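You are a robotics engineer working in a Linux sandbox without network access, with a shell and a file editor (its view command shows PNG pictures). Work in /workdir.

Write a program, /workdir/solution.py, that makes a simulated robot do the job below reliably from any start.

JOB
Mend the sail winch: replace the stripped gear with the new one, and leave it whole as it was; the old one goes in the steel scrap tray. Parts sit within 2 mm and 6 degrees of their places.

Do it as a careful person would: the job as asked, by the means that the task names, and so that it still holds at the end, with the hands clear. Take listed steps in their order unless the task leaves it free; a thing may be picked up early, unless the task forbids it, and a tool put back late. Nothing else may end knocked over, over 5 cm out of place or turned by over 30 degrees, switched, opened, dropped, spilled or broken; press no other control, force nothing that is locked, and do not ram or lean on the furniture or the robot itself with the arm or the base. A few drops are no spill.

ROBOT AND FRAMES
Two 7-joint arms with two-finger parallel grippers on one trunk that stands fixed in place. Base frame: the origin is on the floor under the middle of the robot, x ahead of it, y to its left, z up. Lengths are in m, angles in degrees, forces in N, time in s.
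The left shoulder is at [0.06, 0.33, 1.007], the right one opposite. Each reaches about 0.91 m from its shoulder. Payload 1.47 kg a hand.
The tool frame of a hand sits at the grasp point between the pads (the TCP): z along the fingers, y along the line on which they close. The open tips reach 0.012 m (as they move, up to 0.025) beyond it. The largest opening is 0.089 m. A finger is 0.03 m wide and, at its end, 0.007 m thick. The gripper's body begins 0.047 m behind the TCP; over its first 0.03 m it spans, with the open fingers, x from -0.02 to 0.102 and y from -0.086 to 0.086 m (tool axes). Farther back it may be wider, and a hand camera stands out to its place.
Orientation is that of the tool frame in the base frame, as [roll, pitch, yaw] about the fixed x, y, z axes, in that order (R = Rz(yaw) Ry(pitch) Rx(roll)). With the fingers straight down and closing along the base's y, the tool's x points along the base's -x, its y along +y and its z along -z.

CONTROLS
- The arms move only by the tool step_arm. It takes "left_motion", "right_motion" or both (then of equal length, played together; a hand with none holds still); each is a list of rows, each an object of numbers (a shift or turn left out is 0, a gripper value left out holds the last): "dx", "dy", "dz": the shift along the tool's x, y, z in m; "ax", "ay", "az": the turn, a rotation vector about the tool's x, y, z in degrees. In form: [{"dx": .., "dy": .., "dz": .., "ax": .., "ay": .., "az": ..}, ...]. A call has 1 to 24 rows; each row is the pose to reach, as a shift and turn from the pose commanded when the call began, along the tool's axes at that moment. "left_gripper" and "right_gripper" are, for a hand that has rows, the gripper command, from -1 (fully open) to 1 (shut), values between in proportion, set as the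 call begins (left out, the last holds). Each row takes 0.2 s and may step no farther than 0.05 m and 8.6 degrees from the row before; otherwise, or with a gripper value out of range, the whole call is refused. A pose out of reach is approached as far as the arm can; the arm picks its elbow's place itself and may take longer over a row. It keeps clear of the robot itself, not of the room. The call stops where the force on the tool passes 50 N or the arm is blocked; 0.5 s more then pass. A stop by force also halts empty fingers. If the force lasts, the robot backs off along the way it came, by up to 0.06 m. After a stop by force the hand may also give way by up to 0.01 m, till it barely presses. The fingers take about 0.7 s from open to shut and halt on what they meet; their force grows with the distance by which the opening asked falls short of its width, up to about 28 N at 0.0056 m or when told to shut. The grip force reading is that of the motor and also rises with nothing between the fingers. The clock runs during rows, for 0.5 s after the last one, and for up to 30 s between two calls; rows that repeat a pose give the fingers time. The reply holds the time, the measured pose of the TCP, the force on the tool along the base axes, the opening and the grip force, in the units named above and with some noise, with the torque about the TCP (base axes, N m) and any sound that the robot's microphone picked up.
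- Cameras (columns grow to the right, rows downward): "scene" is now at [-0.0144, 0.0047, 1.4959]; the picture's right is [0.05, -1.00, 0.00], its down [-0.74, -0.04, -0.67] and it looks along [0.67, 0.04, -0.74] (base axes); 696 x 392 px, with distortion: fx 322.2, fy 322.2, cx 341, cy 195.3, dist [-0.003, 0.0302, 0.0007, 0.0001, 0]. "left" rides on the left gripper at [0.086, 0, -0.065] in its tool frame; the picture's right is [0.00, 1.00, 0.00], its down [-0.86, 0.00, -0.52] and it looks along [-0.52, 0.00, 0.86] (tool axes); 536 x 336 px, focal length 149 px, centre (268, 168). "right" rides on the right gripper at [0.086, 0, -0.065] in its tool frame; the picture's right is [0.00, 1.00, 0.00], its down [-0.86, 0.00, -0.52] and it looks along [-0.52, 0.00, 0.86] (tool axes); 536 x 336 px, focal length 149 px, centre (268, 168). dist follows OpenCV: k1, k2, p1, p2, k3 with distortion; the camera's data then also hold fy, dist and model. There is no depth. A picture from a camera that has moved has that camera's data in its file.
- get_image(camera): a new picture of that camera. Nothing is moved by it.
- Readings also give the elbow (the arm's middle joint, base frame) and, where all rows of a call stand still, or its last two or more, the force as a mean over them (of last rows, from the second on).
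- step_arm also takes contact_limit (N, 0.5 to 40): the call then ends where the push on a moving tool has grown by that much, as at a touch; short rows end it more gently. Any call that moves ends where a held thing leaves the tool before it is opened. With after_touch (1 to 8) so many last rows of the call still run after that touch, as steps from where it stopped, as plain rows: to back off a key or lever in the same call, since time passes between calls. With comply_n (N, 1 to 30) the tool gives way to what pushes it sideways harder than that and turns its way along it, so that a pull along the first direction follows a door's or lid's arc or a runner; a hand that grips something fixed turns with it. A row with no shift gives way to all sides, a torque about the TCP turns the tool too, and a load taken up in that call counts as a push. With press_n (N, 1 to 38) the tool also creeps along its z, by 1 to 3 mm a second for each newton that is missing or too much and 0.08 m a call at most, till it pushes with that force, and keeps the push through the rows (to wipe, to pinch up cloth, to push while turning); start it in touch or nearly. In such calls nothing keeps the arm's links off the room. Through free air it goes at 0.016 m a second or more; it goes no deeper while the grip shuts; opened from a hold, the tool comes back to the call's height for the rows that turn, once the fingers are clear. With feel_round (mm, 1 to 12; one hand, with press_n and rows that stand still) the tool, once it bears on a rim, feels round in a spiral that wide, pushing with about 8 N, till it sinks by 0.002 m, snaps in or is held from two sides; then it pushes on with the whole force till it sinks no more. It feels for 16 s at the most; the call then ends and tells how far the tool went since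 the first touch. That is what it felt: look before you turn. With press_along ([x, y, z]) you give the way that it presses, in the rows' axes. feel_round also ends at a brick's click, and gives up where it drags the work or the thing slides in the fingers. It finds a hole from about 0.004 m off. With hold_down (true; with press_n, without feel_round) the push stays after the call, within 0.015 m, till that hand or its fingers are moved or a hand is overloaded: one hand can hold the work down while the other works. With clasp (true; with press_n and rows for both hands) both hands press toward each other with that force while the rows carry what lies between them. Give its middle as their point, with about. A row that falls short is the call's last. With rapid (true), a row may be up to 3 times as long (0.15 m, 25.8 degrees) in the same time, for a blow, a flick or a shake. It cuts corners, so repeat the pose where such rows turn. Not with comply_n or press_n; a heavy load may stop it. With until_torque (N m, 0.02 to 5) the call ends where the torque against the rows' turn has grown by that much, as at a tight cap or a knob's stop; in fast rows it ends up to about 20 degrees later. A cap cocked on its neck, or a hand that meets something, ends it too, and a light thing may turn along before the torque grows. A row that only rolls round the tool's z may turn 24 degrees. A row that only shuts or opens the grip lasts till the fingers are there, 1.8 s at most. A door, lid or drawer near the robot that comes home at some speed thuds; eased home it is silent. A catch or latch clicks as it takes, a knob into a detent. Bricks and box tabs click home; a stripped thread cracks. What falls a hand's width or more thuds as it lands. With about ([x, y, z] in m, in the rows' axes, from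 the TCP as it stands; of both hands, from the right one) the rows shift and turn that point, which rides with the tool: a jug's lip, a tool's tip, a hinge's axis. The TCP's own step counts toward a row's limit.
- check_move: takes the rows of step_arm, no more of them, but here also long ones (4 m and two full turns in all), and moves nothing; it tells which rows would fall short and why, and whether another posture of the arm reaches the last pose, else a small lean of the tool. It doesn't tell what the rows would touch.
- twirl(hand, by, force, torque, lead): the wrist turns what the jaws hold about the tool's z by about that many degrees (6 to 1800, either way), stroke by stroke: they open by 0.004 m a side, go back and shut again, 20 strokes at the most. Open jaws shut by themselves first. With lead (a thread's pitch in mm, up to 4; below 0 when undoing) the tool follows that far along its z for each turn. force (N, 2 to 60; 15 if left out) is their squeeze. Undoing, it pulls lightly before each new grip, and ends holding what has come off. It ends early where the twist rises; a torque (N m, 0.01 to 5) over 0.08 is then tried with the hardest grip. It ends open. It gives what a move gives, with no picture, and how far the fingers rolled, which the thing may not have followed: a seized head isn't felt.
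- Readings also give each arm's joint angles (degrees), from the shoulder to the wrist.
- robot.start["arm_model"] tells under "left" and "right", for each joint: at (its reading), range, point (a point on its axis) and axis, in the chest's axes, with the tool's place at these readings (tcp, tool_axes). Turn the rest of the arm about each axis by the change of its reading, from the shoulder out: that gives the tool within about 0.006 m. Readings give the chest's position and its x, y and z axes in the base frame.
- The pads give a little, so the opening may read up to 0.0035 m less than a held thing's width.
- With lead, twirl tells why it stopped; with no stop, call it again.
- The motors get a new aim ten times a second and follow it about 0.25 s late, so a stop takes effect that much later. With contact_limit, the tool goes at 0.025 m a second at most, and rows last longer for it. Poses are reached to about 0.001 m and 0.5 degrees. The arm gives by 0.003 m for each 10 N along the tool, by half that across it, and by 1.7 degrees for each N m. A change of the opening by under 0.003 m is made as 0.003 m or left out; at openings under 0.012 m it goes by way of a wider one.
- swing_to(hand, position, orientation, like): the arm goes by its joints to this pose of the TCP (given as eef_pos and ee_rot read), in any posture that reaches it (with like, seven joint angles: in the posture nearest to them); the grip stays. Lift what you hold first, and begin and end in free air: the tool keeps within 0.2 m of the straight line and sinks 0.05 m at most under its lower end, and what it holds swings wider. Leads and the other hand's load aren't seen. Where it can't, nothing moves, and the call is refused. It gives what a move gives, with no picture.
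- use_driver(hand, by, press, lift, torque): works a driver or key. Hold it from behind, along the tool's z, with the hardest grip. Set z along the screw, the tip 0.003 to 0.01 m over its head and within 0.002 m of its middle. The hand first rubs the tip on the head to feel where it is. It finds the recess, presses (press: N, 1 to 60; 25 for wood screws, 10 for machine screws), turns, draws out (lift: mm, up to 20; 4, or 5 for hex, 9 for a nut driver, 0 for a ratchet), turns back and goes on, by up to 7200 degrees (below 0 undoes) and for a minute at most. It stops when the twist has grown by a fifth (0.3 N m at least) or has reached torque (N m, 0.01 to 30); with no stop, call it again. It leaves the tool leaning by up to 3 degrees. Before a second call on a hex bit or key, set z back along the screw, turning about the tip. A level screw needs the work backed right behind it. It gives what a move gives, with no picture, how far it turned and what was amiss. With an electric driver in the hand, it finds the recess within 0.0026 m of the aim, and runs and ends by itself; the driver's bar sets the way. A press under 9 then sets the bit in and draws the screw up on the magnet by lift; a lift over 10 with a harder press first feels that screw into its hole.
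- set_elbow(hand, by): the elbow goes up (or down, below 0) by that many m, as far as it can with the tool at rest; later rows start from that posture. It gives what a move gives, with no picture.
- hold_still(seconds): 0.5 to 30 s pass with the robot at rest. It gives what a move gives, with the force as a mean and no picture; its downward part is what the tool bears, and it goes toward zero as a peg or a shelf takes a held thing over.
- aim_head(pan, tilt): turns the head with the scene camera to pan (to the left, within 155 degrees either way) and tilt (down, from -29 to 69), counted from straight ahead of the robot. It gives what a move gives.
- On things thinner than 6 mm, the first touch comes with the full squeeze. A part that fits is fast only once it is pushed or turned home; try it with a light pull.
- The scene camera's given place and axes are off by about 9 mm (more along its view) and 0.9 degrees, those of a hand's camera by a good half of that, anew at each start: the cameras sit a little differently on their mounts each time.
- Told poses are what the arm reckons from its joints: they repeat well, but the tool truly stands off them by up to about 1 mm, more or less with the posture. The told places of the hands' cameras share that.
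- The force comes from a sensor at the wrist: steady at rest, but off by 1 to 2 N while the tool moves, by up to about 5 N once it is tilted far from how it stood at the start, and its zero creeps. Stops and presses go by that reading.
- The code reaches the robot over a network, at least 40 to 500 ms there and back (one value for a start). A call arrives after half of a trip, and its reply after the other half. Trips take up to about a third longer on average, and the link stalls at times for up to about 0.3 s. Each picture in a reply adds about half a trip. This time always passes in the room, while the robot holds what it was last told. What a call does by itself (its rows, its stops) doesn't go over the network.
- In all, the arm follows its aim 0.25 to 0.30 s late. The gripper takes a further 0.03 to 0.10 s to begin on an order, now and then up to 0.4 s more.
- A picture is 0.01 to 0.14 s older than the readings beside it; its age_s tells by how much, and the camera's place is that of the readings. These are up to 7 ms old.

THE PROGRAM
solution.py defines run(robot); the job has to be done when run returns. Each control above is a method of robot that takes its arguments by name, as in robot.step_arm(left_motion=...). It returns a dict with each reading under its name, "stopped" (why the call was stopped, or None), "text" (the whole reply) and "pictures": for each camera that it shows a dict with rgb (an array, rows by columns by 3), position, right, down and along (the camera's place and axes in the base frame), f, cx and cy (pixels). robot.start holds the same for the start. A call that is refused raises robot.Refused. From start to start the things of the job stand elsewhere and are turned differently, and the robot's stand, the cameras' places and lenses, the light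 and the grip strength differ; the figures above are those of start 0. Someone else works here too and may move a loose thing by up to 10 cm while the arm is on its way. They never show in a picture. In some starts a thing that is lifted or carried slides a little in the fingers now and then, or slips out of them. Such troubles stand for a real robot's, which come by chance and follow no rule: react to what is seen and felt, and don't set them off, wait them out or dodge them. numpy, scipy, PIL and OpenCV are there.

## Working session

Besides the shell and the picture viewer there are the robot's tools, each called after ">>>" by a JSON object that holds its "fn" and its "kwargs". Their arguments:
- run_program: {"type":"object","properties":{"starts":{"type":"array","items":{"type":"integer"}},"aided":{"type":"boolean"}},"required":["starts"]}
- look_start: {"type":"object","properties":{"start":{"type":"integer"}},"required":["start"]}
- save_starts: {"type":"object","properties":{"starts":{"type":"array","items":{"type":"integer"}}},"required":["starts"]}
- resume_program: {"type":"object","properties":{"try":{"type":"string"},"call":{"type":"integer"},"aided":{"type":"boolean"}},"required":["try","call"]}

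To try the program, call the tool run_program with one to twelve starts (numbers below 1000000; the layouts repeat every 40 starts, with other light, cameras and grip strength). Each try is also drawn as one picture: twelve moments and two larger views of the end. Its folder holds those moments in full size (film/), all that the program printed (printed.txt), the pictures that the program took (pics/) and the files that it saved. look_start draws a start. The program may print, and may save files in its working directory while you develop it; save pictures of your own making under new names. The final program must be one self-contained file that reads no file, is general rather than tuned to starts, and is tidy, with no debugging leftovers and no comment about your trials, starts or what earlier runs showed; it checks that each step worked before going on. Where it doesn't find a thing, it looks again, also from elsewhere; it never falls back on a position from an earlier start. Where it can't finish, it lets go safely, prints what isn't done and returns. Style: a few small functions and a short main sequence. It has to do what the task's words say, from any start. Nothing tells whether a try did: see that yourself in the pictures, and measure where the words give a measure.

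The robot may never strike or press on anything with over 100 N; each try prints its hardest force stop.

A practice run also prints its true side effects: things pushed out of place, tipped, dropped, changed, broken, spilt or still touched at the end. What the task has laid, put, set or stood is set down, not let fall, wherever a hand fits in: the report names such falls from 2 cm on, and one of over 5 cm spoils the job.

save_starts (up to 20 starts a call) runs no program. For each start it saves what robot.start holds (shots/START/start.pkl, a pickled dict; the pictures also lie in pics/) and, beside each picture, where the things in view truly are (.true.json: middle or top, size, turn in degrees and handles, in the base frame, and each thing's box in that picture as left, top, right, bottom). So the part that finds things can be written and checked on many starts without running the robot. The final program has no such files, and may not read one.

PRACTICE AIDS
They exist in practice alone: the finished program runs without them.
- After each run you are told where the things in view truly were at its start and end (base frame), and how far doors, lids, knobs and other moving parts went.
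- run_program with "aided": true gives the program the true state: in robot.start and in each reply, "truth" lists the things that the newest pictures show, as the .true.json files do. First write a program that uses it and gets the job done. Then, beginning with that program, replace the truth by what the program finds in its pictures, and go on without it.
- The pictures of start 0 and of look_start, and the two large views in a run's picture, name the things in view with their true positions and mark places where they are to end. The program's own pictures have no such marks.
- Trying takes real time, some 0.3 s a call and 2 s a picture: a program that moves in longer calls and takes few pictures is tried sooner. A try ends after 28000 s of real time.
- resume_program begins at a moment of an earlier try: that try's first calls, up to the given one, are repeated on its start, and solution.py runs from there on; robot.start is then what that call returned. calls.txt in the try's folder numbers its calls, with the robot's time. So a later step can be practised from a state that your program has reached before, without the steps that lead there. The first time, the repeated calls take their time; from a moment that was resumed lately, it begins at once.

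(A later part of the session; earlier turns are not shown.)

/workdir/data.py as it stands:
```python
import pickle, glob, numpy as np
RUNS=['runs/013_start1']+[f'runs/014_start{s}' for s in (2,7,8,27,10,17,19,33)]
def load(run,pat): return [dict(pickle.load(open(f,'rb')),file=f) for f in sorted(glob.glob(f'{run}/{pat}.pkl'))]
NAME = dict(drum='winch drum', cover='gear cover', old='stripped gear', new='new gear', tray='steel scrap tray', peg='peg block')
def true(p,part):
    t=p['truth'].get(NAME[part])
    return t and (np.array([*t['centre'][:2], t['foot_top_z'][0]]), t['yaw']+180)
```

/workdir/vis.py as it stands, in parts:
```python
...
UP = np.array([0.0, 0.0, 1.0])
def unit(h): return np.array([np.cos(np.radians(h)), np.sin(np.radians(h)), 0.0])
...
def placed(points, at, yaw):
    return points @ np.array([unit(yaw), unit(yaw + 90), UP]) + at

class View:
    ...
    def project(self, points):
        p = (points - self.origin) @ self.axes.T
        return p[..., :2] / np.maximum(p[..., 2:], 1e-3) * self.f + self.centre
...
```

View /workdir/m.png

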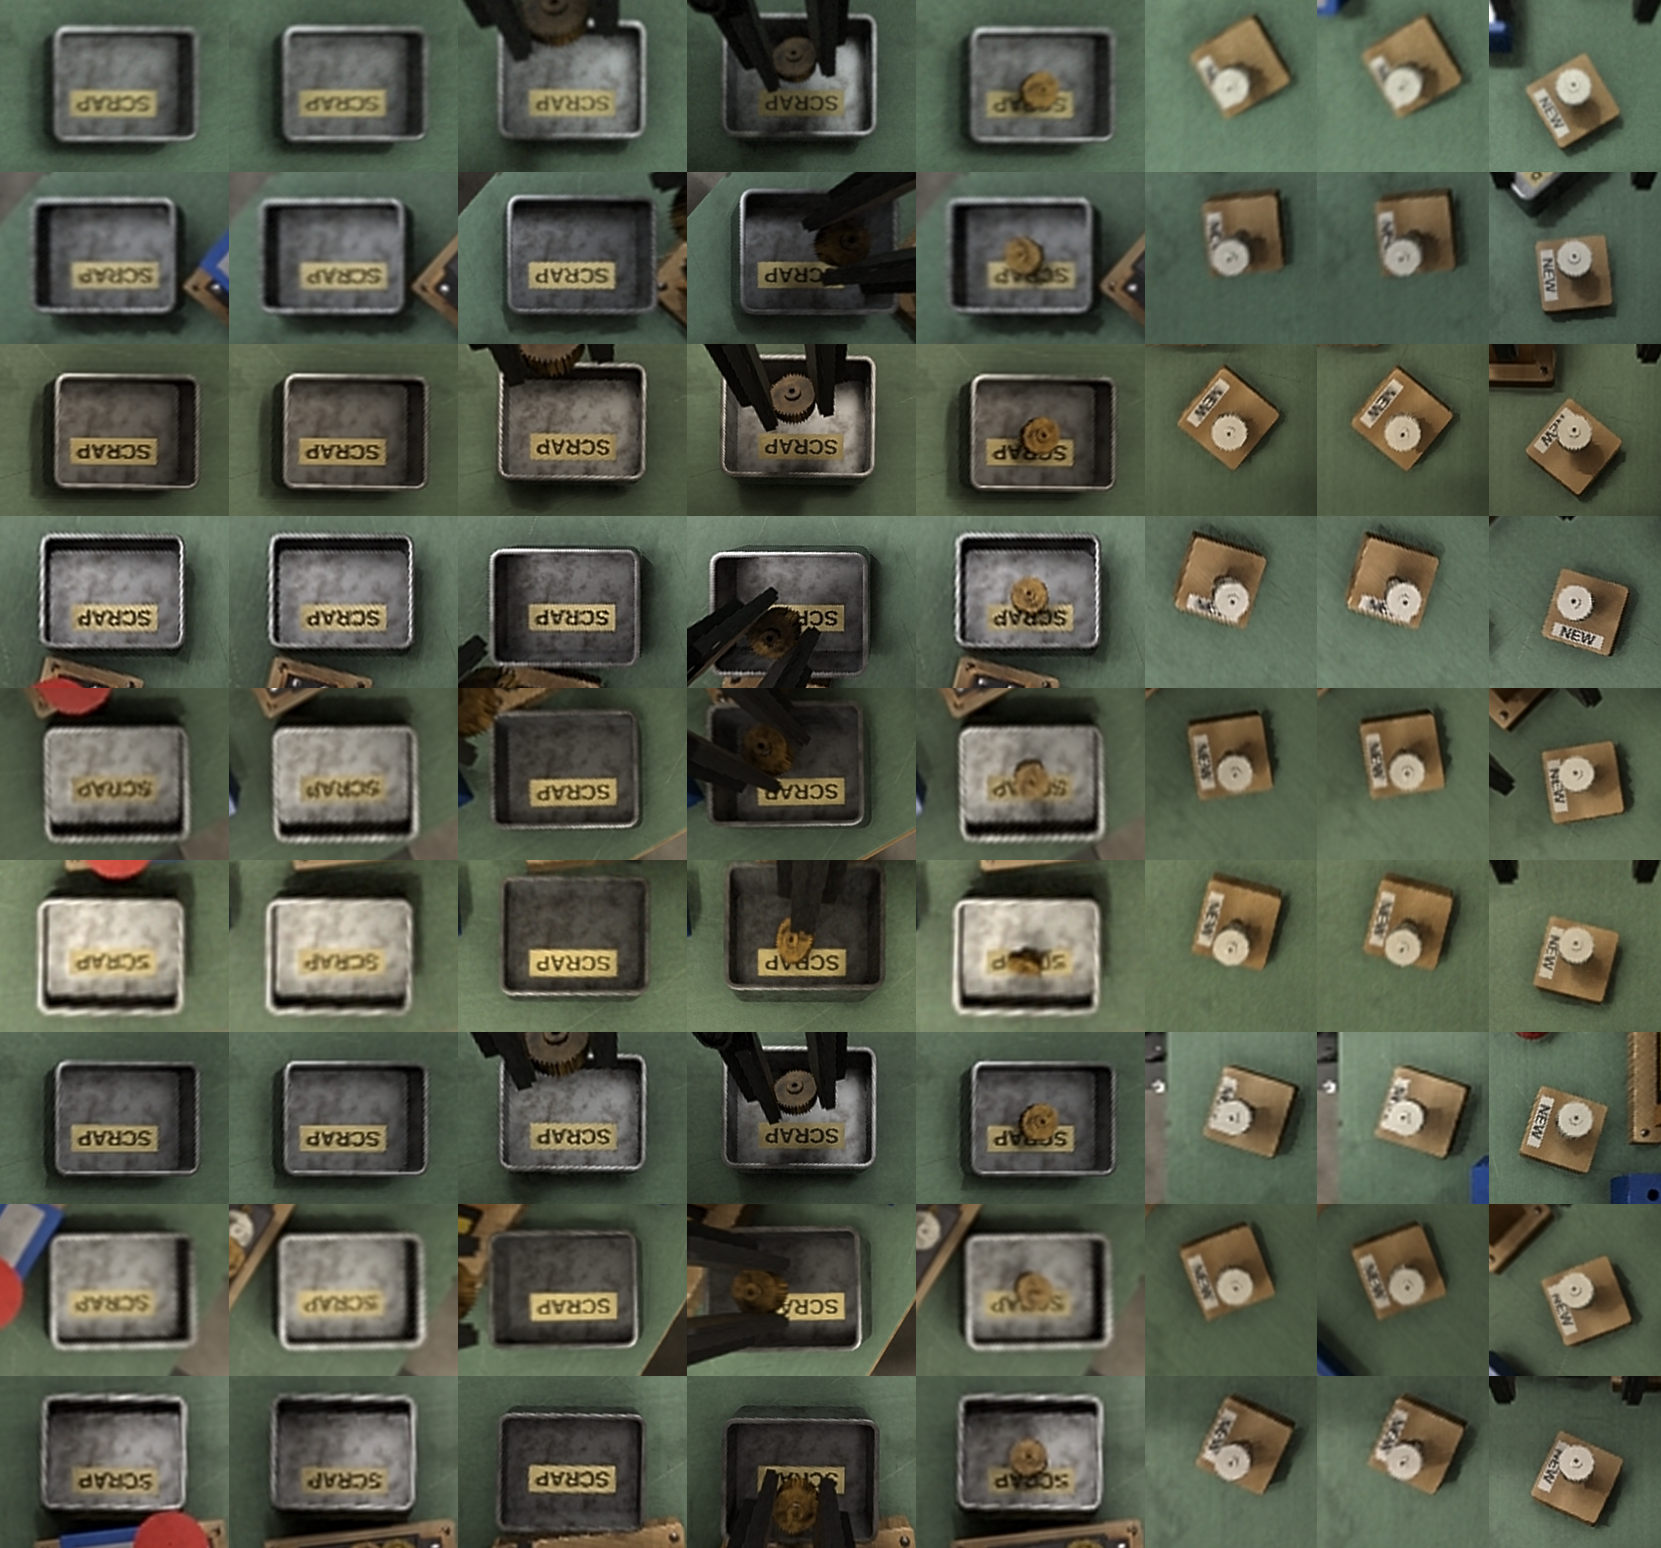

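```bash
cd /workdir && cat > t4.py <<'EOF'
from vis import *
from data import *
np.set_printoptions(precision=2,suppress=True,linewidth=200)
M=pickle.load(open('mounts.pkl','rb'))
def samp(v,im,P):
    px=v.project(P); return np.array([map_coordinates(im[...,c],px.T[::-1],order=1) for c in range(3)]).T
def disc(r0,r1): return np.array([r*unit(a) for r in np.linspace(r0,r1,4) for a in range(0,360,20)])
def rc(l,w): return np.array([(x,y,0) for x in np.linspace(-l/2,l/2,15) for y in np.linspace(-w/2,w/2,7)])
S={}
for run in RUNS:
    ov=load(run,'*overview'); t,yaw=true(ov[0],'tray'); g,_=true(ov[0],'new')
    for p in [ov[0],ov[3]]+load(run,'*carry_old')+load(run,'*far_new')[:1]+load(run,'*near_new')[:1]:
        v=View(p,M[run]['mount']); im=cv2.GaussianBlur(v.rgb,(0,0),0.7)
        r,gg,b=cv2.split(im); m=(2*gg-r-b>0.18*gg)&(gg>r)&(gg>b)&(gg>30)
        bench=np.median(im[m],0); im=im*np.array([80,100,80])/bench
        tag=p['file'].split('/')[-1][3:-4]
        def add(k,c): S.setdefault(k,[]).append(c)
        add('benchraw',bench[None]); add('bench',im[m][::20])
        if tag in('overview','carry_old') and p is not ov[3]:
            add('label',samp(v,im,placed(rc(.05,.012)+[0,-.012,0],t+.004*UP,yaw)))
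            add('tray',samp(v,im,placed(rc(.05,.02)+[0,.013,0],t+.004*UP,yaw)))
        if tag!='carry_old':
            add('new',samp(v,im,g+.012*UP+disc(.005,.008)))
            pb,py=true(ov[0],'peg'); add('wood',samp(v,im,placed(rc(.04,.04),pb+.012*UP,py)))
        if p is ov[3] and true(p,'old'): add('old',samp(v,im,true(p,'old')[0]+.012*UP+disc(.003,.008)))
for k,c in S.items():
    a=np.concatenate(c); tot=a.sum(1)+30
    q=lambda x:np.percentile(x,[3,25,50,75,97])
    print(k.ljust(9),'(r-g)',q((a[:,0]-a[:,1])/tot),'(g-b)',q((a[:,1]-a[:,2])/tot),'G',q(a[:,1]).round())
    if k not in('bench',): print('      med per pic', np.array([[np.median((x[:,0]-x[:,1])/(x.sum(1)+30)),np.median((x[:,1]-x[:,2])/(x.sum(1)+30)),np.median(x[:,1])] for x in c]).T[:, ::2])
EOF
python3 t4.py
```

```text
benchraw  (r-g) [-0.07 -0.06 -0.05 -0.05 -0.04] (g-b) [0.05 0.06 0.07 0.08 0.09] G [ 83.  91.  99. 110. 118.]
      med per pic [[ -0.07  -0.07  -0.07  -0.07  -0.06  -0.04  -0.04  -0.04  -0.05  -0.05  -0.05  -0.05  -0.05  -0.05  -0.04  -0.06  -0.06  -0.06  -0.05  -0.05  -0.05  -0.05  -0.05]
 [  0.07   0.07   0.06   0.05   0.05   0.09   0.09   0.09   0.06   0.06   0.08   0.08   0.08   0.09   0.09   0.07   0.07   0.07   0.08   0.08   0.07   0.07   0.07]
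 [116.64 106.6  118.95  86.5   86.48  91.5   82.49  97.58 111.16 105.54  89.83 110.42  86.72 108.69 104.43  95.13  95.08 103.55  90.37  91.91  99.87 111.09  99.25]]
bench     (r-g) [-0.08 -0.07 -0.07 -0.06 -0.05] (g-b) [0.06 0.06 0.07 0.07 0.08] G [ 53.  85. 100. 112. 131.]
label     (r-g) [0.01 0.02 0.02 0.02 0.03] (g-b) [0.07 0.09 0.1  0.11 0.14] G [ 79. 109. 130. 149. 184.]
      med per pic [[  0.02   0.02   0.02   0.02   0.02   0.01   0.02   0.01   0.02]
 [  0.11   0.1    0.1    0.1    0.09   0.08   0.1    0.09   0.1 ]
 [115.92 151.9  119.63 118.16 126.9  145.54 120.08 152.25 112.04]]
tray      (r-g) [-0.01 -0.01 -0.01 -0.01 -0.  ] (g-b) [0.   0.01 0.01 0.01 0.02] G [ 52.  81. 103. 135. 178.]
      med per pic [[ -0.01  -0.01  -0.01  -0.01  -0.01  -0.01  -0.01  -0.01  -0.01]
 [  0.01   0.01   0.01   0.01   0.01   0.     0.     0.01   0.01]
 [ 99.67 124.1   91.01 129.69 152.91 178.55  94.87 151.93 119.56]]
new       (r-g) [-0.01 -0.   -0.    0.    0.01] (g-b) [0.03 0.03 0.03 0.03 0.04] G [118. 166. 177. 187. 205.]
      med per pic [[  0.    -0.     0.01   0.    -0.    -0.01  -0.    -0.     0.    -0.    -0.    -0.    -0.    -0.    -0.    -0.01  -0.    -0.  ]
 [  0.03   0.03   0.04   0.03   0.03   0.03   0.03   0.03   0.03   0.03   0.03   0.03   0.03   0.03   0.03   0.03   0.03   0.03]
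 [176.18 177.1  187.48 199.54 194.12 189.13 176.33 178.   177.8  203.79 169.71 174.63 200.17 166.72 179.62 197.42 172.87 186.29]]
wood      (r-g) [-0.01  0.    0.04  0.06  0.07] (g-b) [0.03 0.03 0.08 0.1  0.11] G [ 48.  86. 109. 150. 195.]
      med per pic [[  0.05   0.03   0.06   0.04   0.05   0.04   0.04   0.05   0.02   0.03   0.04   0.03   0.04   0.03   0.01   0.03   0.04   0.03]
 [  0.1    0.07   0.09   0.07   0.09   0.07   0.08   0.08   0.04   0.06   0.08   0.07   0.07   0.07   0.04   0.07   0.07   0.06]
 [110.94 110.21 110.78 112.75 111.59 112.86 109.14  96.29 111.91 130.61 100.8  108.59 134.64  97.25 113.4  119.4   96.23 116.77]]
old       (r-g) [0.05 0.06 0.07 0.08 0.1 ] (g-b) [0.1  0.12 0.14 0.15 0.17] G [ 40.  79.  90. 101. 123.]
      med per pic [[ 0.08  0.09  0.06  0.09  0.06]
 [ 0.15  0.15  0.11  0.15  0.12]
 [82.84 81.41 97.62 82.84 86.86]]
```

```bash
cd /workdir && cat > vis.py <<'EOF'
import cv2
import numpy as np
from scipy.optimize import least_squares
from scipy.spatial.transform import Rotation as Rot

UP = np.array([0.0, 0.0, 1.0])
CELL = 0.002
def unit(h): return np.array([np.cos(np.radians(h)), np.sin(np.radians(h)), 0.0])
def bearing(v): return np.degrees(np.arctan2(v[1], v[0]))
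def wrap(a, p=360): return (a + p / 2) % p - p / 2
def axes(yaw): return np.array([unit(yaw), unit(yaw + 90), UP])
def cylinder(r, h): return np.array([r * unit(a) + z * UP for a in range(0, 360, 10) for z in (0, h)])
def box(l, w, h): return np.array([(x, y, z) for x in (-l / 2, l / 2) for y in (-w / 2, w / 2) for z in (0, h)])
def placed(points, at, yaw): return points @ axes(yaw) + at
def lattice(u, v, cell):
    return np.stack(np.meshgrid(np.arange(-u, u + cell / 2, cell), np.arange(-v, v + cell / 2, cell), [0.0], indexing='ij'), -1)[:, :, 0]

SHAPE = dict(drum=cylinder(0.0191, 0.0155), cover=box(0.0735, 0.0357, 0.0244))
COLOUR = dict(drum='red', cover='blue')

def gap(px, corners):
    """How far pixels lie outside the convex hull of the corners."""
    hull = corners[cv2.convexHull(corners.astype('f4'), returnPoints=False)[:, 0]]
    along = np.roll(hull, -1, 0) - hull
    out = along[:, ::-1] * [1, -1] / (np.linalg.norm(along, axis=1, keepdims=True) + 1e-9)
    return (px @ out.T - (hull * out).sum(1)).max(1)

def solve(misfit, guess):
    """Robust least squares, for unknowns in mm and degrees and a misfit in pixels."""
    def slope(x):
        here = misfit(x)
        return np.array([(misfit(x + 0.02 * e) - here) / 0.02 for e in np.eye(len(x))]).T
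    for scale in (2.0, 0.4):
        guess = least_squares(misfit, guess, slope, loss='cauchy', f_scale=scale, ftol=1e-4, xtol=1e-4, max_nfev=30).x
    return guess

class View:
    def __init__(self, picture, mount=np.zeros(6)):
        self.told = np.array([picture[k] for k in ('right', 'down', 'along')]), np.array(picture['position'])
        self.f, self.centre = picture['f'], np.array([picture['cx'], picture['cy']])
        self.correct(mount)
        self.rgb = picture['rgb'].astype('f4')
        soft = cv2.GaussianBlur(self.rgb, (0, 0), 0.7)
        r, g, b = cv2.split(soft)
        bench = (2 * g - r - b > 0.2 * g) & (g > r) & (g > b) & (g > 30)
        r, g, b = cv2.split(soft * (np.array([82, 100, 83], 'f4') / np.median(soft[bench], 0) if bench.any() else 1))
        warm, yellow = (r - g) / (r + g + b + 30), (g - b) / (r + g + b + 30)
        self.colour = dict(red=(warm > 0.06) & (warm - yellow > 0.06),
                           blue=(yellow < -0.05) & (warm < 0.02),
                           green=(warm < -0.03) & (yellow > 0.02),
                           brown=(warm > 0.048) & (yellow > 0.6 * warm),
                           yellow=(abs(warm - 0.025) < 0.023) & (yellow > 0.055) & (g > 50),
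                           white=(abs(warm) < 0.028) & (abs(yellow - 0.015) < 0.035) & (g > 85))
    def correct(self, mount):
        told, origin = self.told
        self.axes, self.origin = cv2.Rodrigues(np.radians(mount[3:]))[0] @ told, origin + mount[:3] @ told / 1000
    def project(self, points):
        p = (points - self.origin) @ self.axes.T
        return p[..., :2] / np.maximum(p[..., 2:], 1e-3) * self.f + self.centre
    def ray(self, px):
        return np.r_[(px - self.centre) / self.f, 1] @ self.axes
    def at_height(self, px, z):
        ray = self.ray(px)
        return self.origin + ray * (z - self.origin[2]) / ray[2]
    def seen(self, colour, points):
        return pixels(self.colour[colour], self.project(points))
    def blobs(self, colour, least=25):
        n, labels, stats, middles = cv2.connectedComponentsWithStats(self.colour[colour].astype('u1'))
        return [(labels == i, middles[i]) for i in range(1, n) if stats[i, 4] >= least]
    def outline(self, mask):
        """Points on the convex parts of a blob's edge, half way between the colours inside and outside."""
        edge = np.concatenate(cv2.findContours(mask.astype('u1'), cv2.RETR_EXTERNAL, cv2.CHAIN_APPROX_NONE)[0])[:, 0].astype(float)
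        edge = edge[gap(edge, edge) > -1.2]
        out = -pixels(np.dstack(np.gradient(cv2.GaussianBlur(mask.astype('f4'), (0, 0), 1.5))[::-1]), edge)
        out /= np.linalg.norm(out, axis=1, keepdims=True) + 1e-9
        colour = pixels(self.rgb, edge[:, None] + out[:, None] * np.linspace(-2.5, 2, 10)[:, None])
        colour -= colour[:, -1:]
        share = np.clip((colour * colour[:, :1]).sum(-1) / ((colour[:, :1] ** 2).sum(-1) + 1e-6), 0, 1)
        return edge + out * (0.5 * share.sum(1, keepdims=True) - 2.75)

def pixels(image, px):
    flat = px.reshape(len(px), -1, 2).astype('f4')
    return cv2.remap(image.astype('f4'), flat, None, cv2.INTER_LINEAR).reshape(px.shape[:-1] + image.shape[2:])

def find_body(view, part, height, inside):
    """The drum or the cover standing at this height: its foot and heading, from its outline."""
    found = []
    for mask, middle in view.blobs(COLOUR[part]):
        at = view.at_height(middle, height + 0.015) - 0.015 * UP
        if view.ray(middle)[2] > -0.2 or not inside(at): continue
        edge = view.outline(mask)
        def misfit(x): return gap(edge, view.project(placed(SHAPE[part], at + [x[0] / 1000, x[1] / 1000, 0], x[2])))
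        x = solve(misfit, min(([0, 0, yaw] for yaw in range(0, 180, 15)), key=lambda x: abs(misfit(x)).sum()))
        foot, yaw = at + [x[0] / 1000, x[1] / 1000, 0], x[2]
        size = cv2.contourArea(cv2.convexHull(view.project(placed(SHAPE[part], foot, yaw)).astype('f4')))
        fit = (abs(misfit(x)) < 0.8).mean() * min(cv2.contourArea(cv2.convexHull(edge.astype('f4'))) / size, 1)
        bare = [view.seen('blue', placed(lattice(0.004, 0.008, CELL) + [0.02, 0, 0.024], foot, yaw + end)).mean() for end in (0, 180)]
        found.append((fit, foot, yaw + 180 * np.argmax(bare)))
    return max(found, key=lambda f: f[0], default=None)
EOF
cat > t5.py <<'EOF'
from vis import *
from data import *
import time
np.set_printoptions(precision=2,suppress=True,linewidth=200)
M=pickle.load(open('mounts.pkl','rb'))
for part in ('drum','cover'):
  for run in RUNS:
    m=M[run]; mount=np.r_[m['mount'][:3]*1000,np.degrees(m['mount'][3:])]
    loc=lambda P:(P-m['at'])@axes(m['axis']).T
    inside=lambda P:abs(loc(P)[0])<0.4 and -0.1<loc(P)[1]<0.2
    ov=load(run,'*overview')
    s=''
    for p in [ov[0],ov[3]]+load(run,'*put_'+part)[:1]+load(run,'*far_'+part)[-1:]+load(run,'*near_'+part)[-1:]:
        v=View(p,mount); t0=time.time()
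        f=find_body(v,part,m['at'][2],inside); t=true(p,part)
        if f is None: s+=' | none'; continue
        e=((f[1]-t[0])@axes(m['axis']).T*1000)[:2] if t else None
        s+=' | %.2f %s %s'%(f[0],e.round(1) if t else '-', '%.1f'%wrap(f[2]-t[1]) if part=='cover' and t else '')
    w=(m['at']-true(ov[0],'cover')[0])@axes(m['axis']).T*1000
    print(part,run[-7:],w[:2].round(1),s, '%.2fs'%(time.time()-t0))
EOF
OMP_NUM_THREADS=1 python3 t5.py
```

```text
drum _start1 [-0.3  0.6]  | 0.23 [12.1  8.6]  | 0.58 [0.5 4.1]  | 0.56 [0.1 1. ]  | 0.97 [0. 1.]  | 0.90 [0.3 0.9]  0.02s
drum _start2 [-0.1  0.4]  | 0.24 [13.7 11.5]  | 0.54 [1.7 5.5]  | 0.59 [-0.1  0.9]  | 0.89 [0.1 0.7]  | 0.66 [0.5 0.6]  0.02s
drum _start7 [-0.1  0.8]  | 0.20 [356.6 -40.3]  | 0.57 [0.8 4.7]  | 0.55 [-0.3  1.4]  | 0.91 [-0.8  1.3]  | 0.87 [-0.2  1.4]  0.02s
drum _start8 [0.8 0.5]  | 0.22 [ 5.9 10.1]  | 0.55 [0.6 6.2]  | 0.92 [0.3 0.6]  | 0.94 [0.5 0.8]  | 0.95 [0.7 0.7]  0.01s
drum start27 [0.  0.6]  | 0.24 [11.9 12.2]  | 0.74 [-0.7 -2.6]  | 0.84 [0.2 0.4]  | 0.87 [-0.5  1.1]  | 0.92 [0.  0.5]  0.01s
drum start10 [0.2 0.1]  | 0.23 [376.3 -40.8]  | 0.72 [ 1.2 -1.5]  | 0.80 [ 0.  -0.7]  | 0.85 [-0.3 -1.1]  | 0.82 [ 0.1 -0.9]  0.01s
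drum start17 [ 0.1 -0.1]  | 0.22 [13.4 12. ]  | 0.52 [ 0.5 -2.2]  | 0.83 [-0.4  0.2]  | 0.88 [-0.7  0.3]  | 0.70 [-0.3  0.1]  0.04s
drum start19 [ 0.5 -0.7]  | 0.21 [8.2 8.9]  | 0.58 [-0.6 -2.1]  | 0.74 [-0.2 -0.9]  | 0.86 [-1.  -0.8]  | 0.78 [ 0.1 -0.7]  0.02s
drum start33 [-0.3  0.1]  | 0.25 [-0.7 14. ]  | 0.56 [4.4 3.8]  | 0.78 [ 0.3 -0.2]  | 0.88 [ 0.  -0.5]  | 0.88 [ 0.1 -0.1]  0.01s
cover _start1 [-0.3  0.6]  | 0.57 [-9.3  6.3] -179.8 | 0.36 [-1.   2.4] -5.8 | 0.85 [-0.2  1. ] -0.2 | 0.88 [-0.5  1. ] -0.2 | 0.82 [-0.4  1.1] -0.2 0.02s
cover _start2 [-0.1  0.4]  | 0.58 [-8.7  7.4] 179.2 | 0.59 [-0.9 -0.9] -0.2 | 0.77 [-0.8  0.2] -0.2 | 0.95 [-0.6  0.1] -0.0 | 0.76 [-0.5  0.2] 0.1 0.01s
cover _start7 [-0.1  0.8]  | 0.56 [-9.2  6.5] 176.7 | 0.64 [ 0.8 -3.4] -0.0 | 0.88 [-0.6  1.2] -0.9 | 0.94 [-0.2  0.7] -0.9 | 0.87 [-0.2  1. ] -1.0 0.01s
cover _start8 [0.8 0.5]  | 0.60 [-8.2  6.8] -1.8 | 0.61 [-0.6  0.6] 0.1 | 0.90 [-0.3  1.3] -0.0 | 0.97 [-0.1  1.3] 0.0 | 0.89 [-0.4  0.9] 0.1 0.01s
cover start27 [0.  0.6]  | 0.55 [-7.7  8.1] -2.1 | 0.66 [-1.  -1.6] 1.6 | 0.93 [-0.4 -0.2] 0.6 | 0.84 [-1.1 -0.2] 0.6 | 0.93 [ 0.2 -0.5] 0.8 0.02s
cover start10 [0.2 0.1]  | 0.54 [-9.   6.8] -178.3 | 0.40 [0.6 0.3] 4.5 | 0.91 [ 0.3 -0.2] -0.7 | 0.91 [ 0.2 -0.5] -0.3 | 0.90 [ 0.4 -0.2] -0.4 0.01s
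cover start17 [ 0.1 -0.1]  | 0.57 [-8.   6.2] 177.3 | 0.79 [0.4 0.2] -1.1 | 0.92 [0.2 0.2] -0.1 | 0.90 [-0.6  0.2] -0.3 | 0.89 [-0.4  0.2] -0.2 0.01s
cover start19 [ 0.5 -0.7]  | 0.58 [-8.6  5.4] 179.7 | 0.62 [-0.6 -3.6] -1.5 | 0.92 [-0.1 -0.4] 0.5 | 0.96 [-0.1 -0.3] 0.5 | 0.92 [-0.2 -0.3] 0.5 0.01s
cover start33 [-0.3  0.1]  | 0.58 [-9.5  6.3] 178.3 | 0.58 [ 0.2 -1. ] 0.2 | 0.93 [-0.4 -0.2] -0.3 | 0.96 [-0.8 -0.2] -0.3 | 0.92 [-0.3  0.3] -0.2 0.02s
```

```bash
cd /workdir && cat > t6.py <<'EOF'
from vis import *
from data import *
M=pickle.load(open('mounts.pkl','rb'))
def draw(v,part,f,t,K=6,R=28):
    c=v.project(f[1]+0.01*UP).astype(int)
    im=cv2.resize(v.rgb[:,:,::-1].astype('u1'),None,fx=K,fy=K,interpolation=cv2.INTER_CUBIC)
    P=lambda q:((q+.5)*K-.5).round().astype('i4')
    cv2.polylines(im,[cv2.convexHull(P(v.project(placed(SHAPE[part],f[1],f[2]))))],True,(255,255,255))
    cv2.polylines(im,[cv2.convexHull(P(v.project(placed(SHAPE[part],t[0],t[1]))))],True,(255,0,255))
    m=min(v.blobs(COLOUR[part]),key=lambda b:np.linalg.norm(b[1]-c))[0]
    for q in v.outline(m): cv2.circle(im,tuple(P(q).tolist()),1,(0,255,255),-1)
    return im[(c[1]-R)*K:(c[1]+R)*K,(c[0]-R)*K:(c[0]+R)*K]
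rows=[]
for part,k in (('drum',3),('cover',3),('drum','near'),('drum','put')):
  r=[]
  for run in RUNS[:3]+RUNS[5:7]:
    m=M[run]; mount=np.r_[m['mount'][:3]*1000,np.degrees(m['mount'][3:])]
    loc=lambda P:(P-m['at'])@axes(m['axis']).T
    inside=lambda P:abs(loc(P)[0])<0.4 and -0.1<loc(P)[1]<0.2
    p=load(run,'*overview')[k] if k==3 else load(run,f'*{k}_{part}')[-1]
    v=View(p,mount); r.append(draw(v,part,find_body(v,part,m['at'][2],inside),true(p,part)))
  rows.append(np.hstack(r))
cv2.imwrite('m.png',np.vstack(rows))
EOF
OMP_NUM_THREADS=1 python3 t6.py
```

```text
(no output)
```

View /workdir/m.png

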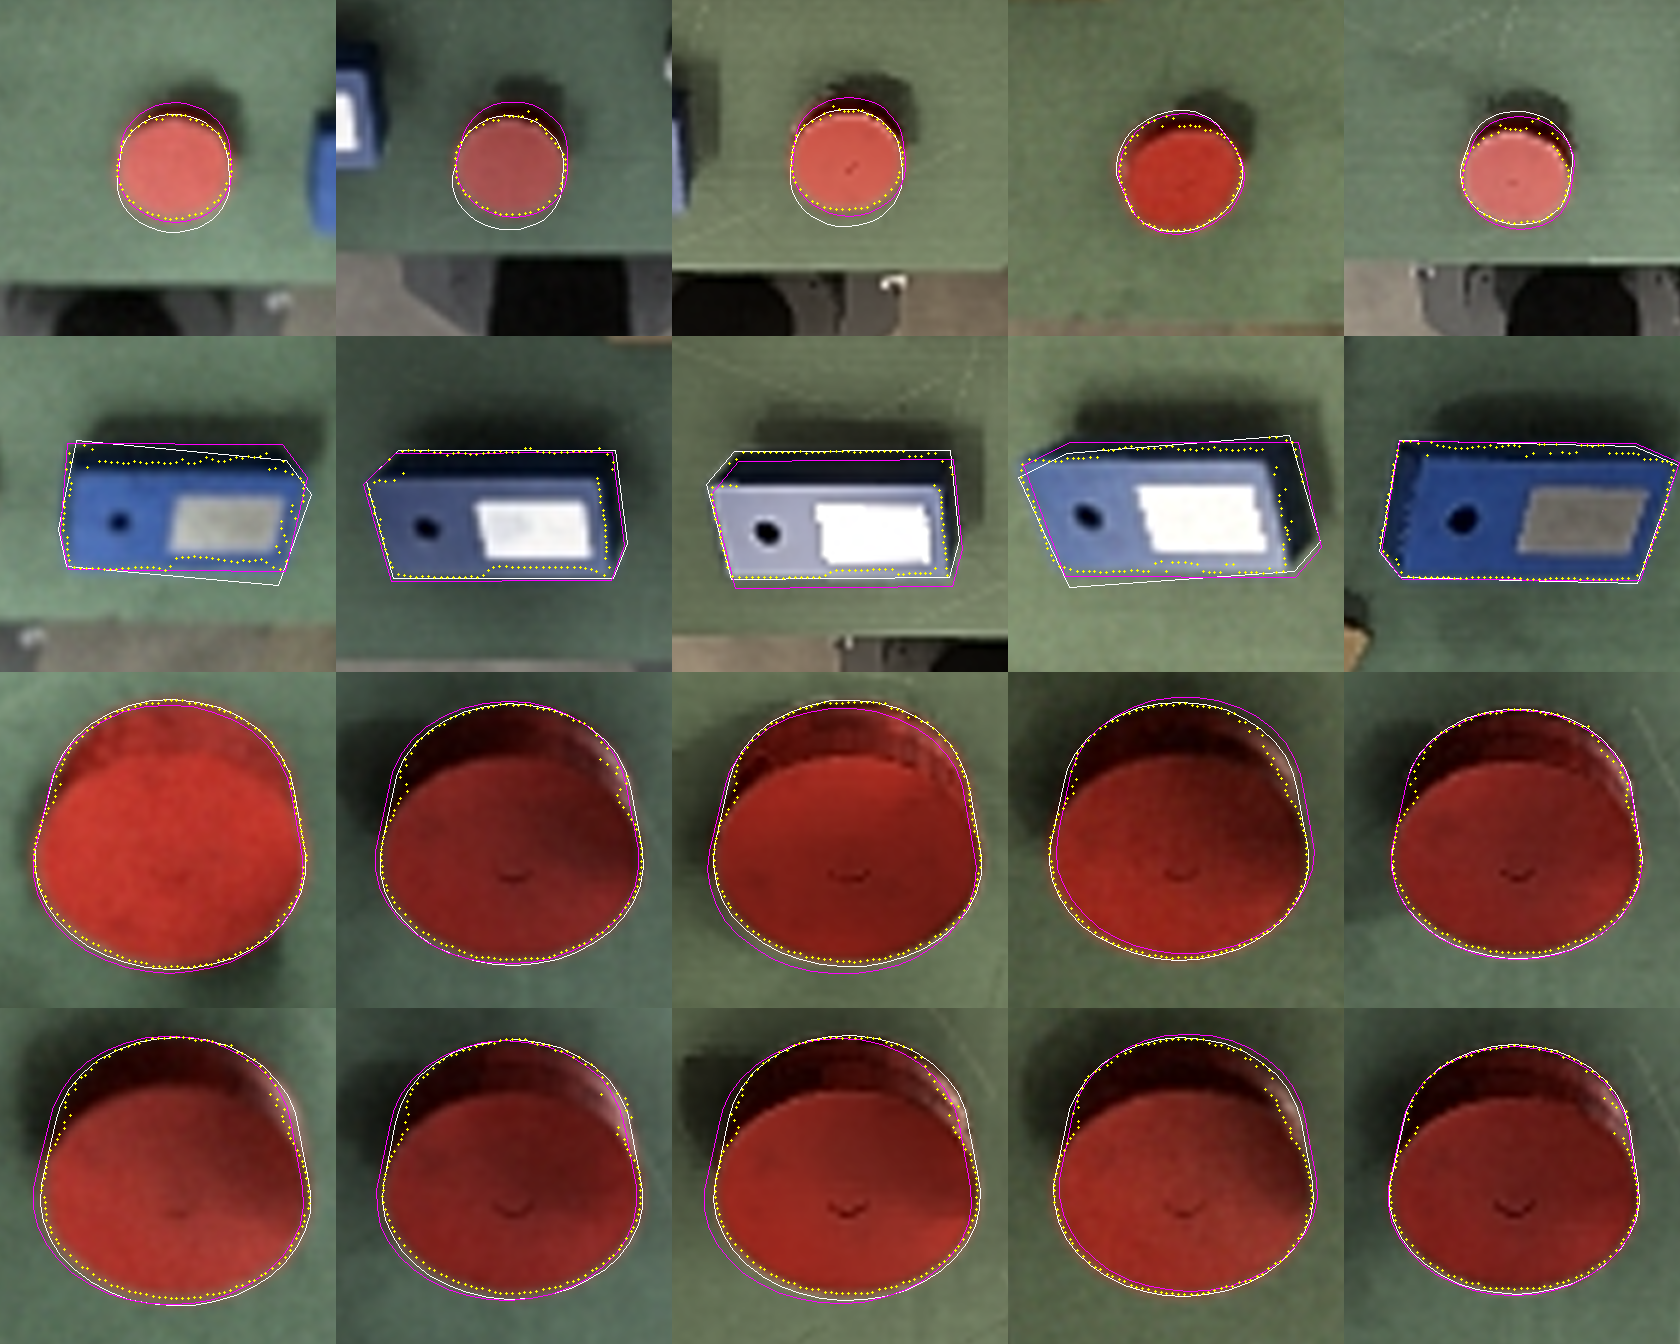

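```bash
cd /workdir && cat >> vis.py <<'EOF'

def share(layer, kernel):
    """The mean of a map under a kernel's shape, at every cell."""
    return cv2.filter2D(layer, -1, (kernel / kernel.sum()).astype('f4'), borderType=cv2.BORDER_CONSTANT)

def find_gear(view, grid, colour, z, allowed):
    """A toothed disc of this colour with its face at height z over the grid: (score, middle)."""
    r = np.linalg.norm(lattice(0.02, 0.02, CELL), axis=-1)
    seen = lambda c: view.seen(c, grid + z * UP)
    ground = seen('green') + seen('brown') + seen('yellow') if colour == 'white' else 1 - seen('brown')
    score = share(seen(colour), r < 0.0105) * share(ground, abs(r - 0.017) < 0.003) * allowed
    best = np.unravel_index(score.argmax(), score.shape)
    return score[best], grid[best] + z * UP

def centre_gear(view, middle):
    """The middle of the new gear's face, from the drop in brightness round its rim."""
    trial = (middle + lattice(0.004, 0.004, 0.0002)).reshape(-1, 1, 3)
    spokes = np.array([unit(a) for a in range(0, 360, 5)])
    inner, outer = (pixels(cv2.GaussianBlur(view.rgb[..., 2], (0, 0), 0.7), view.project(trial + r * spokes)) for r in (RI, RO))
    return trial[np.tanh((inner - outer) / (inner + outer + 1) * KK).sum(1).argmax(), 0]
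RI, RO, KK = 0.0097, 0.0122, 3

def find_tray(view, grid, axis):
    """The tray with its yellow label: (score, middle, heading)."""
    label, steel = view.seen('yellow', grid + 0.004 * UP), 1 - view.seen('green', grid + 0.016 * UP)
    found = []
    for yaw in range(0, 360, 10):
        x, y, _ = np.moveaxis(lattice(0.074, 0.074, CELL) @ axes(yaw).T, -1, 0)
        rim, tag = np.maximum(abs(x) - 0.048, abs(y) - 0.038), np.maximum(abs(x) - 0.03, abs(y + 0.012) - 0.009)
        score = (np.maximum(share(label, tag < 0) - share(label, (tag > 0) & (rim < 0)), 0)
                 * (share(steel, abs(rim + 0.006) < 0.006) - share(steel, abs(rim - 0.006) < 0.006)))
        best = np.unravel_index(score.argmax(), score.shape)
        found.append((score[best], grid[best], axis + yaw))
    return max(found, key=lambda f: f[0])
EOF
cat > t7.py <<'EOF'
from vis import *
import vis
from data import *
import time
np.set_printoptions(precision=2,suppress=True,linewidth=200)
M=pickle.load(open('mounts.pkl','rb'))
for part in ('new','old','tray'):
  for run in RUNS:
    m=M[run]; mount=np.r_[m['mount'][:3]*1000,np.degrees(m['mount'][3:])]
    L=lattice(0.36,0.2,CELL); grid=placed(L,m['at'],m['axis'])
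    allowed=(L[...,1]>-0.1)
    ov=load(run,'*overview')
    s=''
    ps=dict(new=[ov[0],ov[3],ov[-1]]+load(run,'*far_new')[:1]+load(run,'*near_new')[:1],old=[ov[0],ov[3],ov[-1]]+load(run,'*put_old'),tray=[ov[0],ov[2],ov[3]]+load(run,'*carry_old')+load(run,'*low_old')+load(run,'*put_old'))[part]
    for p in ps:
        v=View(p,mount); t0=time.time()
        f=find_tray(v,grid,m['axis']) if part=='tray' else find_gear(v,grid,dict(new='white',old='brown')[part],dict(new=0.032,old=0.016)[part],allowed)
        t=true(p,part)
        if part=='new': f=f[0],centre_gear(v,f[1])
        e=((f[1]-t[0])@axes(m['axis']).T*1000)[:2] if t else None
        s+=' | %.2f %s %s'%(f[0],e.round(1) if t else '-', '%.0f'%wrap(f[2]-t[1]) if part=='tray' and t else '')
    w=(m['at']-true(ov[0],'cover')[0])@axes(m['axis']).T*1000
    print(part,run[-7:],w[:2].round(1),s, '%.2fs'%(time.time()-t0))
EOF
OMP_NUM_THREADS=1 python3 t7.py
```

```text
new _start1 [-0.3  0.6]  | 0.66 [ 1.6 -2.4]  | 0.64 [ 2. -3.]  | 0.63 [-249.5  -87.8]  | 0.87 [-1.6  0.9]  | 0.84 [-0.8  0.5]  0.03s
new _start2 [-0.1  0.4]  | 0.62 [ 1.2 -1.7]  | 0.62 [ 2.  -2.5]  | 0.51 [-78.7  33.6]  | 0.74 [-0.9  0.5]  | 0.76 [-0.3  0.5]  0.03s
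new _start7 [-0.1  0.8]  | 0.98 [-1.9  0.7]  | 0.97 [-2.3 -0.9]  | 0.49 [112.9 -48. ]  | 0.71 [-1.9  0.5]  | 0.76 [-0.3  0.1]  0.03s
new _start8 [0.8 0.5]  | 0.69 [ 1.8 -2.8]  | 0.70 [ 1.1 -2.6]  | 0.48 [ 91.8 -42.8]  | 0.87 [-0.3  0.2]  | 0.85 [-0.2  0.7]  0.03s
new start27 [0.  0.6]  | 0.77 [-0.4 -3.3]  | 0.78 [ 0.1 -4.1]  | 0.64 [-165.4  -93. ]  | 0.72 [-1.1 -1.1]  | 0.72 [-1.  -1.2]  0.03s
new start10 [0.2 0.1]  | 0.76 [ 1.  -1.5]  | 0.76 [ 0.6 -1.7]  | 0.49 [-175.    19.5]  | 0.71 [-1.  -1.1]  | 0.72 [-0.6 -0.6]  0.03s
new start17 [ 0.1 -0.1]  | 0.64 [ 0.5 -3.3]  | 0.63 [ 0.5 -3.3]  | 0.47 [-58.9 105.7]  | 0.90 [-1.5  0.1]  | 0.75 [-2.1  0.7]  0.03s
new start19 [ 0.5 -0.7]  | 0.77 [ 0.5 -5.1]  | 0.76 [ 0.2 -4.3]  | 0.49 [-117.1    3.2]  | 0.71 [-2.  -0.8]  | 0.72 [-0.6 -0.5]  0.03s
new start33 [-0.3  0.1]  | 0.69 [ 1.  -2.4]  | 0.66 [ 1.3 -2.6]  | 0.59 [-151.3  -97.6]  | 0.70 [-1.  -1.4]  | 0.70 [-0.4 -0.6]  0.03s
old _start1 [-0.3  0.6]  | 0.79 -  | 0.97 [-3.3 -0.7]  | 0.97 [-3.3 -2.7]  | 0.94 [-1.3 -2.7]  0.01s
old _start2 [-0.1  0.4]  | 0.75 -  | 0.95 [-1.8 -2.3]  | 0.94 [-1.8 -2.3]  | 0.93 [-1.8  1.7]  0.01s
old _start7 [-0.1  0.8]  | 0.73 -  | 0.89 [-1.3 -6.1]  | 0.88 [-1.3 -4.1]  | 0.90 [-1.3 -2.1]  0.01s
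old _start8 [0.8 0.5]  | 0.73 -  | 0.96 [-2.5 -1. ]  | 0.97 [-0.5 -1. ]  | 0.98 [1.5 1. ]  0.01s
old start27 [0.  0.6]  | 0.73 -  | 0.96 [-0.2 -1.8]  | 0.95 [-0.2 -1.8]  | 0.90 [-0.2  2.2]  0.01s
old start10 [0.2 0.1]  | 0.74 -  | 0.75 [ 1.5 -2.1]  | 0.75 [ 1.5 -2.1]  | 0.88 [1.5 3.9]  0.01s
old start17 [ 0.1 -0.1]  | 0.73 -  | 0.95 [-2.1 -3.1]  | 0.94 [-2.1 -3.1]  | 0.92 [-0.1 -3.1]  0.01s
old start19 [ 0.5 -0.7]  | 0.76 -  | 0.96 [ 2.7 -3.7]  | 0.96 [ 0.7 -3.7]  | 0.94 [0.7 0.3]  0.01s
old start33 [-0.3  0.1]  | 0.72 -  | 0.97 [-0.9 -2.9]  | 0.96 [-0.9 -4.9]  | 0.91 [ 1.1 -0.9]  0.01s
tray _start1 [-0.3  0.6]  | 0.83 [-0.3  0.3] -0 | 0.84 [-0.3  0.3] -0 | 0.52 [ 1.7 -0.7] -0 | 0.66 [-0.3  0.3] -0 | 0.64 [-0.3  0.3] -0 | 0.42 [1.7 1.3] -0 0.52s
tray _start2 [-0.1  0.4]  | 0.69 [-0.8 -0.3] -1 | 0.71 [-0.8 -0.3] -1 | 0.54 [-0.8 -0.3] -1 | 0.76 [-0.8 -0.3] -1 | 0.46 [-0.8 -0.3] -1 | 0.52 [-0.8 -0.3] -1 0.51s
tray _start7 [-0.1  0.8]  | 0.79 [ 1.7 -3.1] -1 | 0.79 [ 1.7 -3.1] -1 | 0.54 [ 1.7 -3.1] -1 | 0.65 [1.7 0.9] -1 | 0.63 [-0.3  0.9] -1 | 0.44 [1.7 0.9] -1 0.55s
tray _start8 [0.8 0.5]  | 0.70 [0.8 0.3] -4 | 0.69 [0.8 0.3] -4 | 0.55 [0.8 0.3] -4 | 0.65 [0.8 0.3] -4 | 0.26 [0.8 0.3] -4 | 0.28 [-1.2  0.3] -4 0.47s
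tray start27 [0.  0.6]  | 0.42 [-0.2 -1.8] -1 | 0.41 [-0.2 -1.8] -1 | 0.26 [-0.2 -1.8] -1 | 0.67 [-0.2  0.2] -1 | 0.48 [1.8 0.2] -1 | 0.50 [1.8 0.2] -1 0.51s
tray start10 [0.2 0.1]  | 0.40 [ 1.5 -0.1] -3 | 0.41 [ 1.5 -0.1] -3 | 0.27 [ 1.5 -0.1] -3 | 0.73 [-0.5 -0.1] -3 | 0.50 [-0.5 -0.1] -3 | 0.43 [-0.5  1.9] -3 0.53s
tray start17 [ 0.1 -0.1]  | 0.82 [ 1.9 -1.1] -0 | 0.81 [ 1.9 -1.1] -0 | 0.54 [ 1.9 -3.1] -0 | 0.68 [ 1.9 -1.1] -0 | 0.56 [-0.1 -1.1] -0 | 0.44 [ 1.9 -1.1] -0 0.53s
tray start19 [ 0.5 -0.7]  | 0.45 [-1.3 -1.7] -1 | 0.46 [-1.3 -3.7] -1 | 0.31 [-1.3 -3.7] -1 | 0.65 [-1.3  0.3] -1 | 0.38 [-1.3  0.3] -1 | 0.39 [0.7 0.3] -1 0.52s
tray start33 [-0.3  0.1]  | 0.50 [0.1 0.1] -3 | 0.53 [0.1 0.1] -3 | 0.39 [0.1 0.1] -3 | 0.59 [0.1 0.1] -3 | 0.28 [0.1 2.1] -3 | 0.28 [0.1 0.1] -3 0.46s
```

```bash
cd /workdir && cat > t8.py <<'EOF'
from vis import *
from data import *
np.set_printoptions(precision=2,suppress=True,linewidth=200)
M=pickle.load(open('mounts.pkl','rb'))
C=[]
for run in RUNS:
    m=M[run]; mount=np.r_[m['mount'][:3]*1000,np.degrees(m['mount'][3:])]
    w=m['at']-true(load(run,'*overview')[0],'cover')[0]; w[2]=0
    for tag in ('far','near'):
        for p in load(run,f'*{tag}_new'):
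            t=true(p,'new')[0]+w+0.012*UP; t[2]+=m['at'][2]-0.74
            C.append((tag,View(p,mount),t,bearing(p['rot'][:,1])-90))
def cg(view,middle,RI,RO,KK,cut,hole):
    trial=(middle+lattice(0.004,0.004,0.0002)).reshape(-1,1,3)
    away=bearing(middle-view.origin)
    spokes=np.array([unit(away+a) for a in range(-cut,cut+1,5)])
    im=cv2.GaussianBlur(view.rgb[...,2],(0,0),0.7)
    inner,outer=(pixels(im,view.project(trial+r*spokes)) for r in (RI,RO))
    s=np.tanh((inner-outer)/(inner+outer+1)*KK).mean(1)
    if hole:
        ring=np.array([unit(a) for a in range(0,360,30)])
        a,b=(pixels(im,view.project(trial+r*ring+0.002*UP)).mean(1) for r in (0.0005,0.0024))
        s=s+hole*np.tanh((b-a)/(a+b+1)*KK)
    return trial[s.argmax(),0]
for RI,RO,KK,cut,hole in [(.0097,.0122,3,180,0),(.0097,.0122,3,120,0),(.01,.0122,3,120,0),(.0102,.012,3,120,0),(.0102,.012,3,110,0),(.01,.0122,1,120,0),(.0102,.0125,3,120,0),(.01,.0122,3,120,0.5),(.01,.0122,3,120,1),(.01,.0122,3,180,1),(.01,.0122,3,120,10)]:
    out=''
    for tag in ('far','near'):
        E=np.array([((cg(v,t+[.001,-.001,0],RI,RO,KK,cut,hole)-t)@axes(h).T*1000)[:2] for g,v,t,h in C if g==tag])
        out+=f' {tag} mean {E.mean(0)} sd {E.std(0)} max {abs(E).max(0)}'
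    print(RI,RO,KK,cut,hole,out)
EOF
OMP_NUM_THREADS=1 python3 t8.py
```

```text
0.0097 0.0122 3 180 0  far mean [-1.46 -0.62] sd [0.48 0.68] max [2.55 1.84] near mean [-0.79 -0.53] sd [0.59 0.67] max [2.12 1.98]
0.0097 0.0122 3 120 0  far mean [ 1.23 -0.46] sd [0.36 0.61] max [1.8  1.27] near mean [ 1.47 -0.36] sd [1.9  0.71] max [4.1  1.55]
0.01 0.0122 3 120 0  far mean [ 1.   -0.42] sd [0.41 0.65] max [1.6  1.41] near mean [ 1.4  -0.35] sd [1.63 0.66] max [3.4  1.42]
0.0102 0.012 3 120 0  far mean [ 1.04 -0.47] sd [0.45 0.6 ] max [1.8  1.42] near mean [ 1.41 -0.3 ] sd [1.64 0.68] max [3.4  1.42]
0.0102 0.012 3 110 0  far mean [ 1.16 -0.47] sd [0.43 0.69] max [1.8  1.56] near mean [ 1.33 -0.35] sd [2.17 0.68] max [5.09 1.69]
0.01 0.0122 1 120 0  far mean [ 1.01 -0.67] sd [0.45 0.72] max [1.8 1.7] near mean [ 1.39 -0.32] sd [1.68 0.69] max [3.54 1.55]
0.0102 0.0125 3 120 0  far mean [ 0.65 -0.42] sd [0.42 0.59] max [1.4  1.41] near mean [ 1.11 -0.37] sd [1.37 0.62] max [2.83 1.56]
0.01 0.0122 3 120 0.5  far mean [ 0.06 -0.3 ] sd [0.39 0.57] max [0.6  1.41] near mean [ 0.67 -0.24] sd [0.44 0.54] max [1.2  1.27]
0.01 0.0122 3 120 1  far mean [-0.09 -0.28] sd [0.39 0.56] max [0.6  1.41] near mean [ 0.53 -0.27] sd [0.38 0.59] max [1.   1.41]
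0.01 0.0122 3 180 1  far mean [-0.38 -0.26] sd [0.39 0.61] max [0.97 1.41] near mean [ 0.15 -0.21] sd [0.36 0.57] max [0.6  1.41]
0.01 0.0122 3 120 10  far mean [-0.22 -0.21] sd [0.42 0.55] max [0.77 1.27] near mean [ 0.38 -0.22] sd [0.36 0.55] max [0.8  1.27]
```

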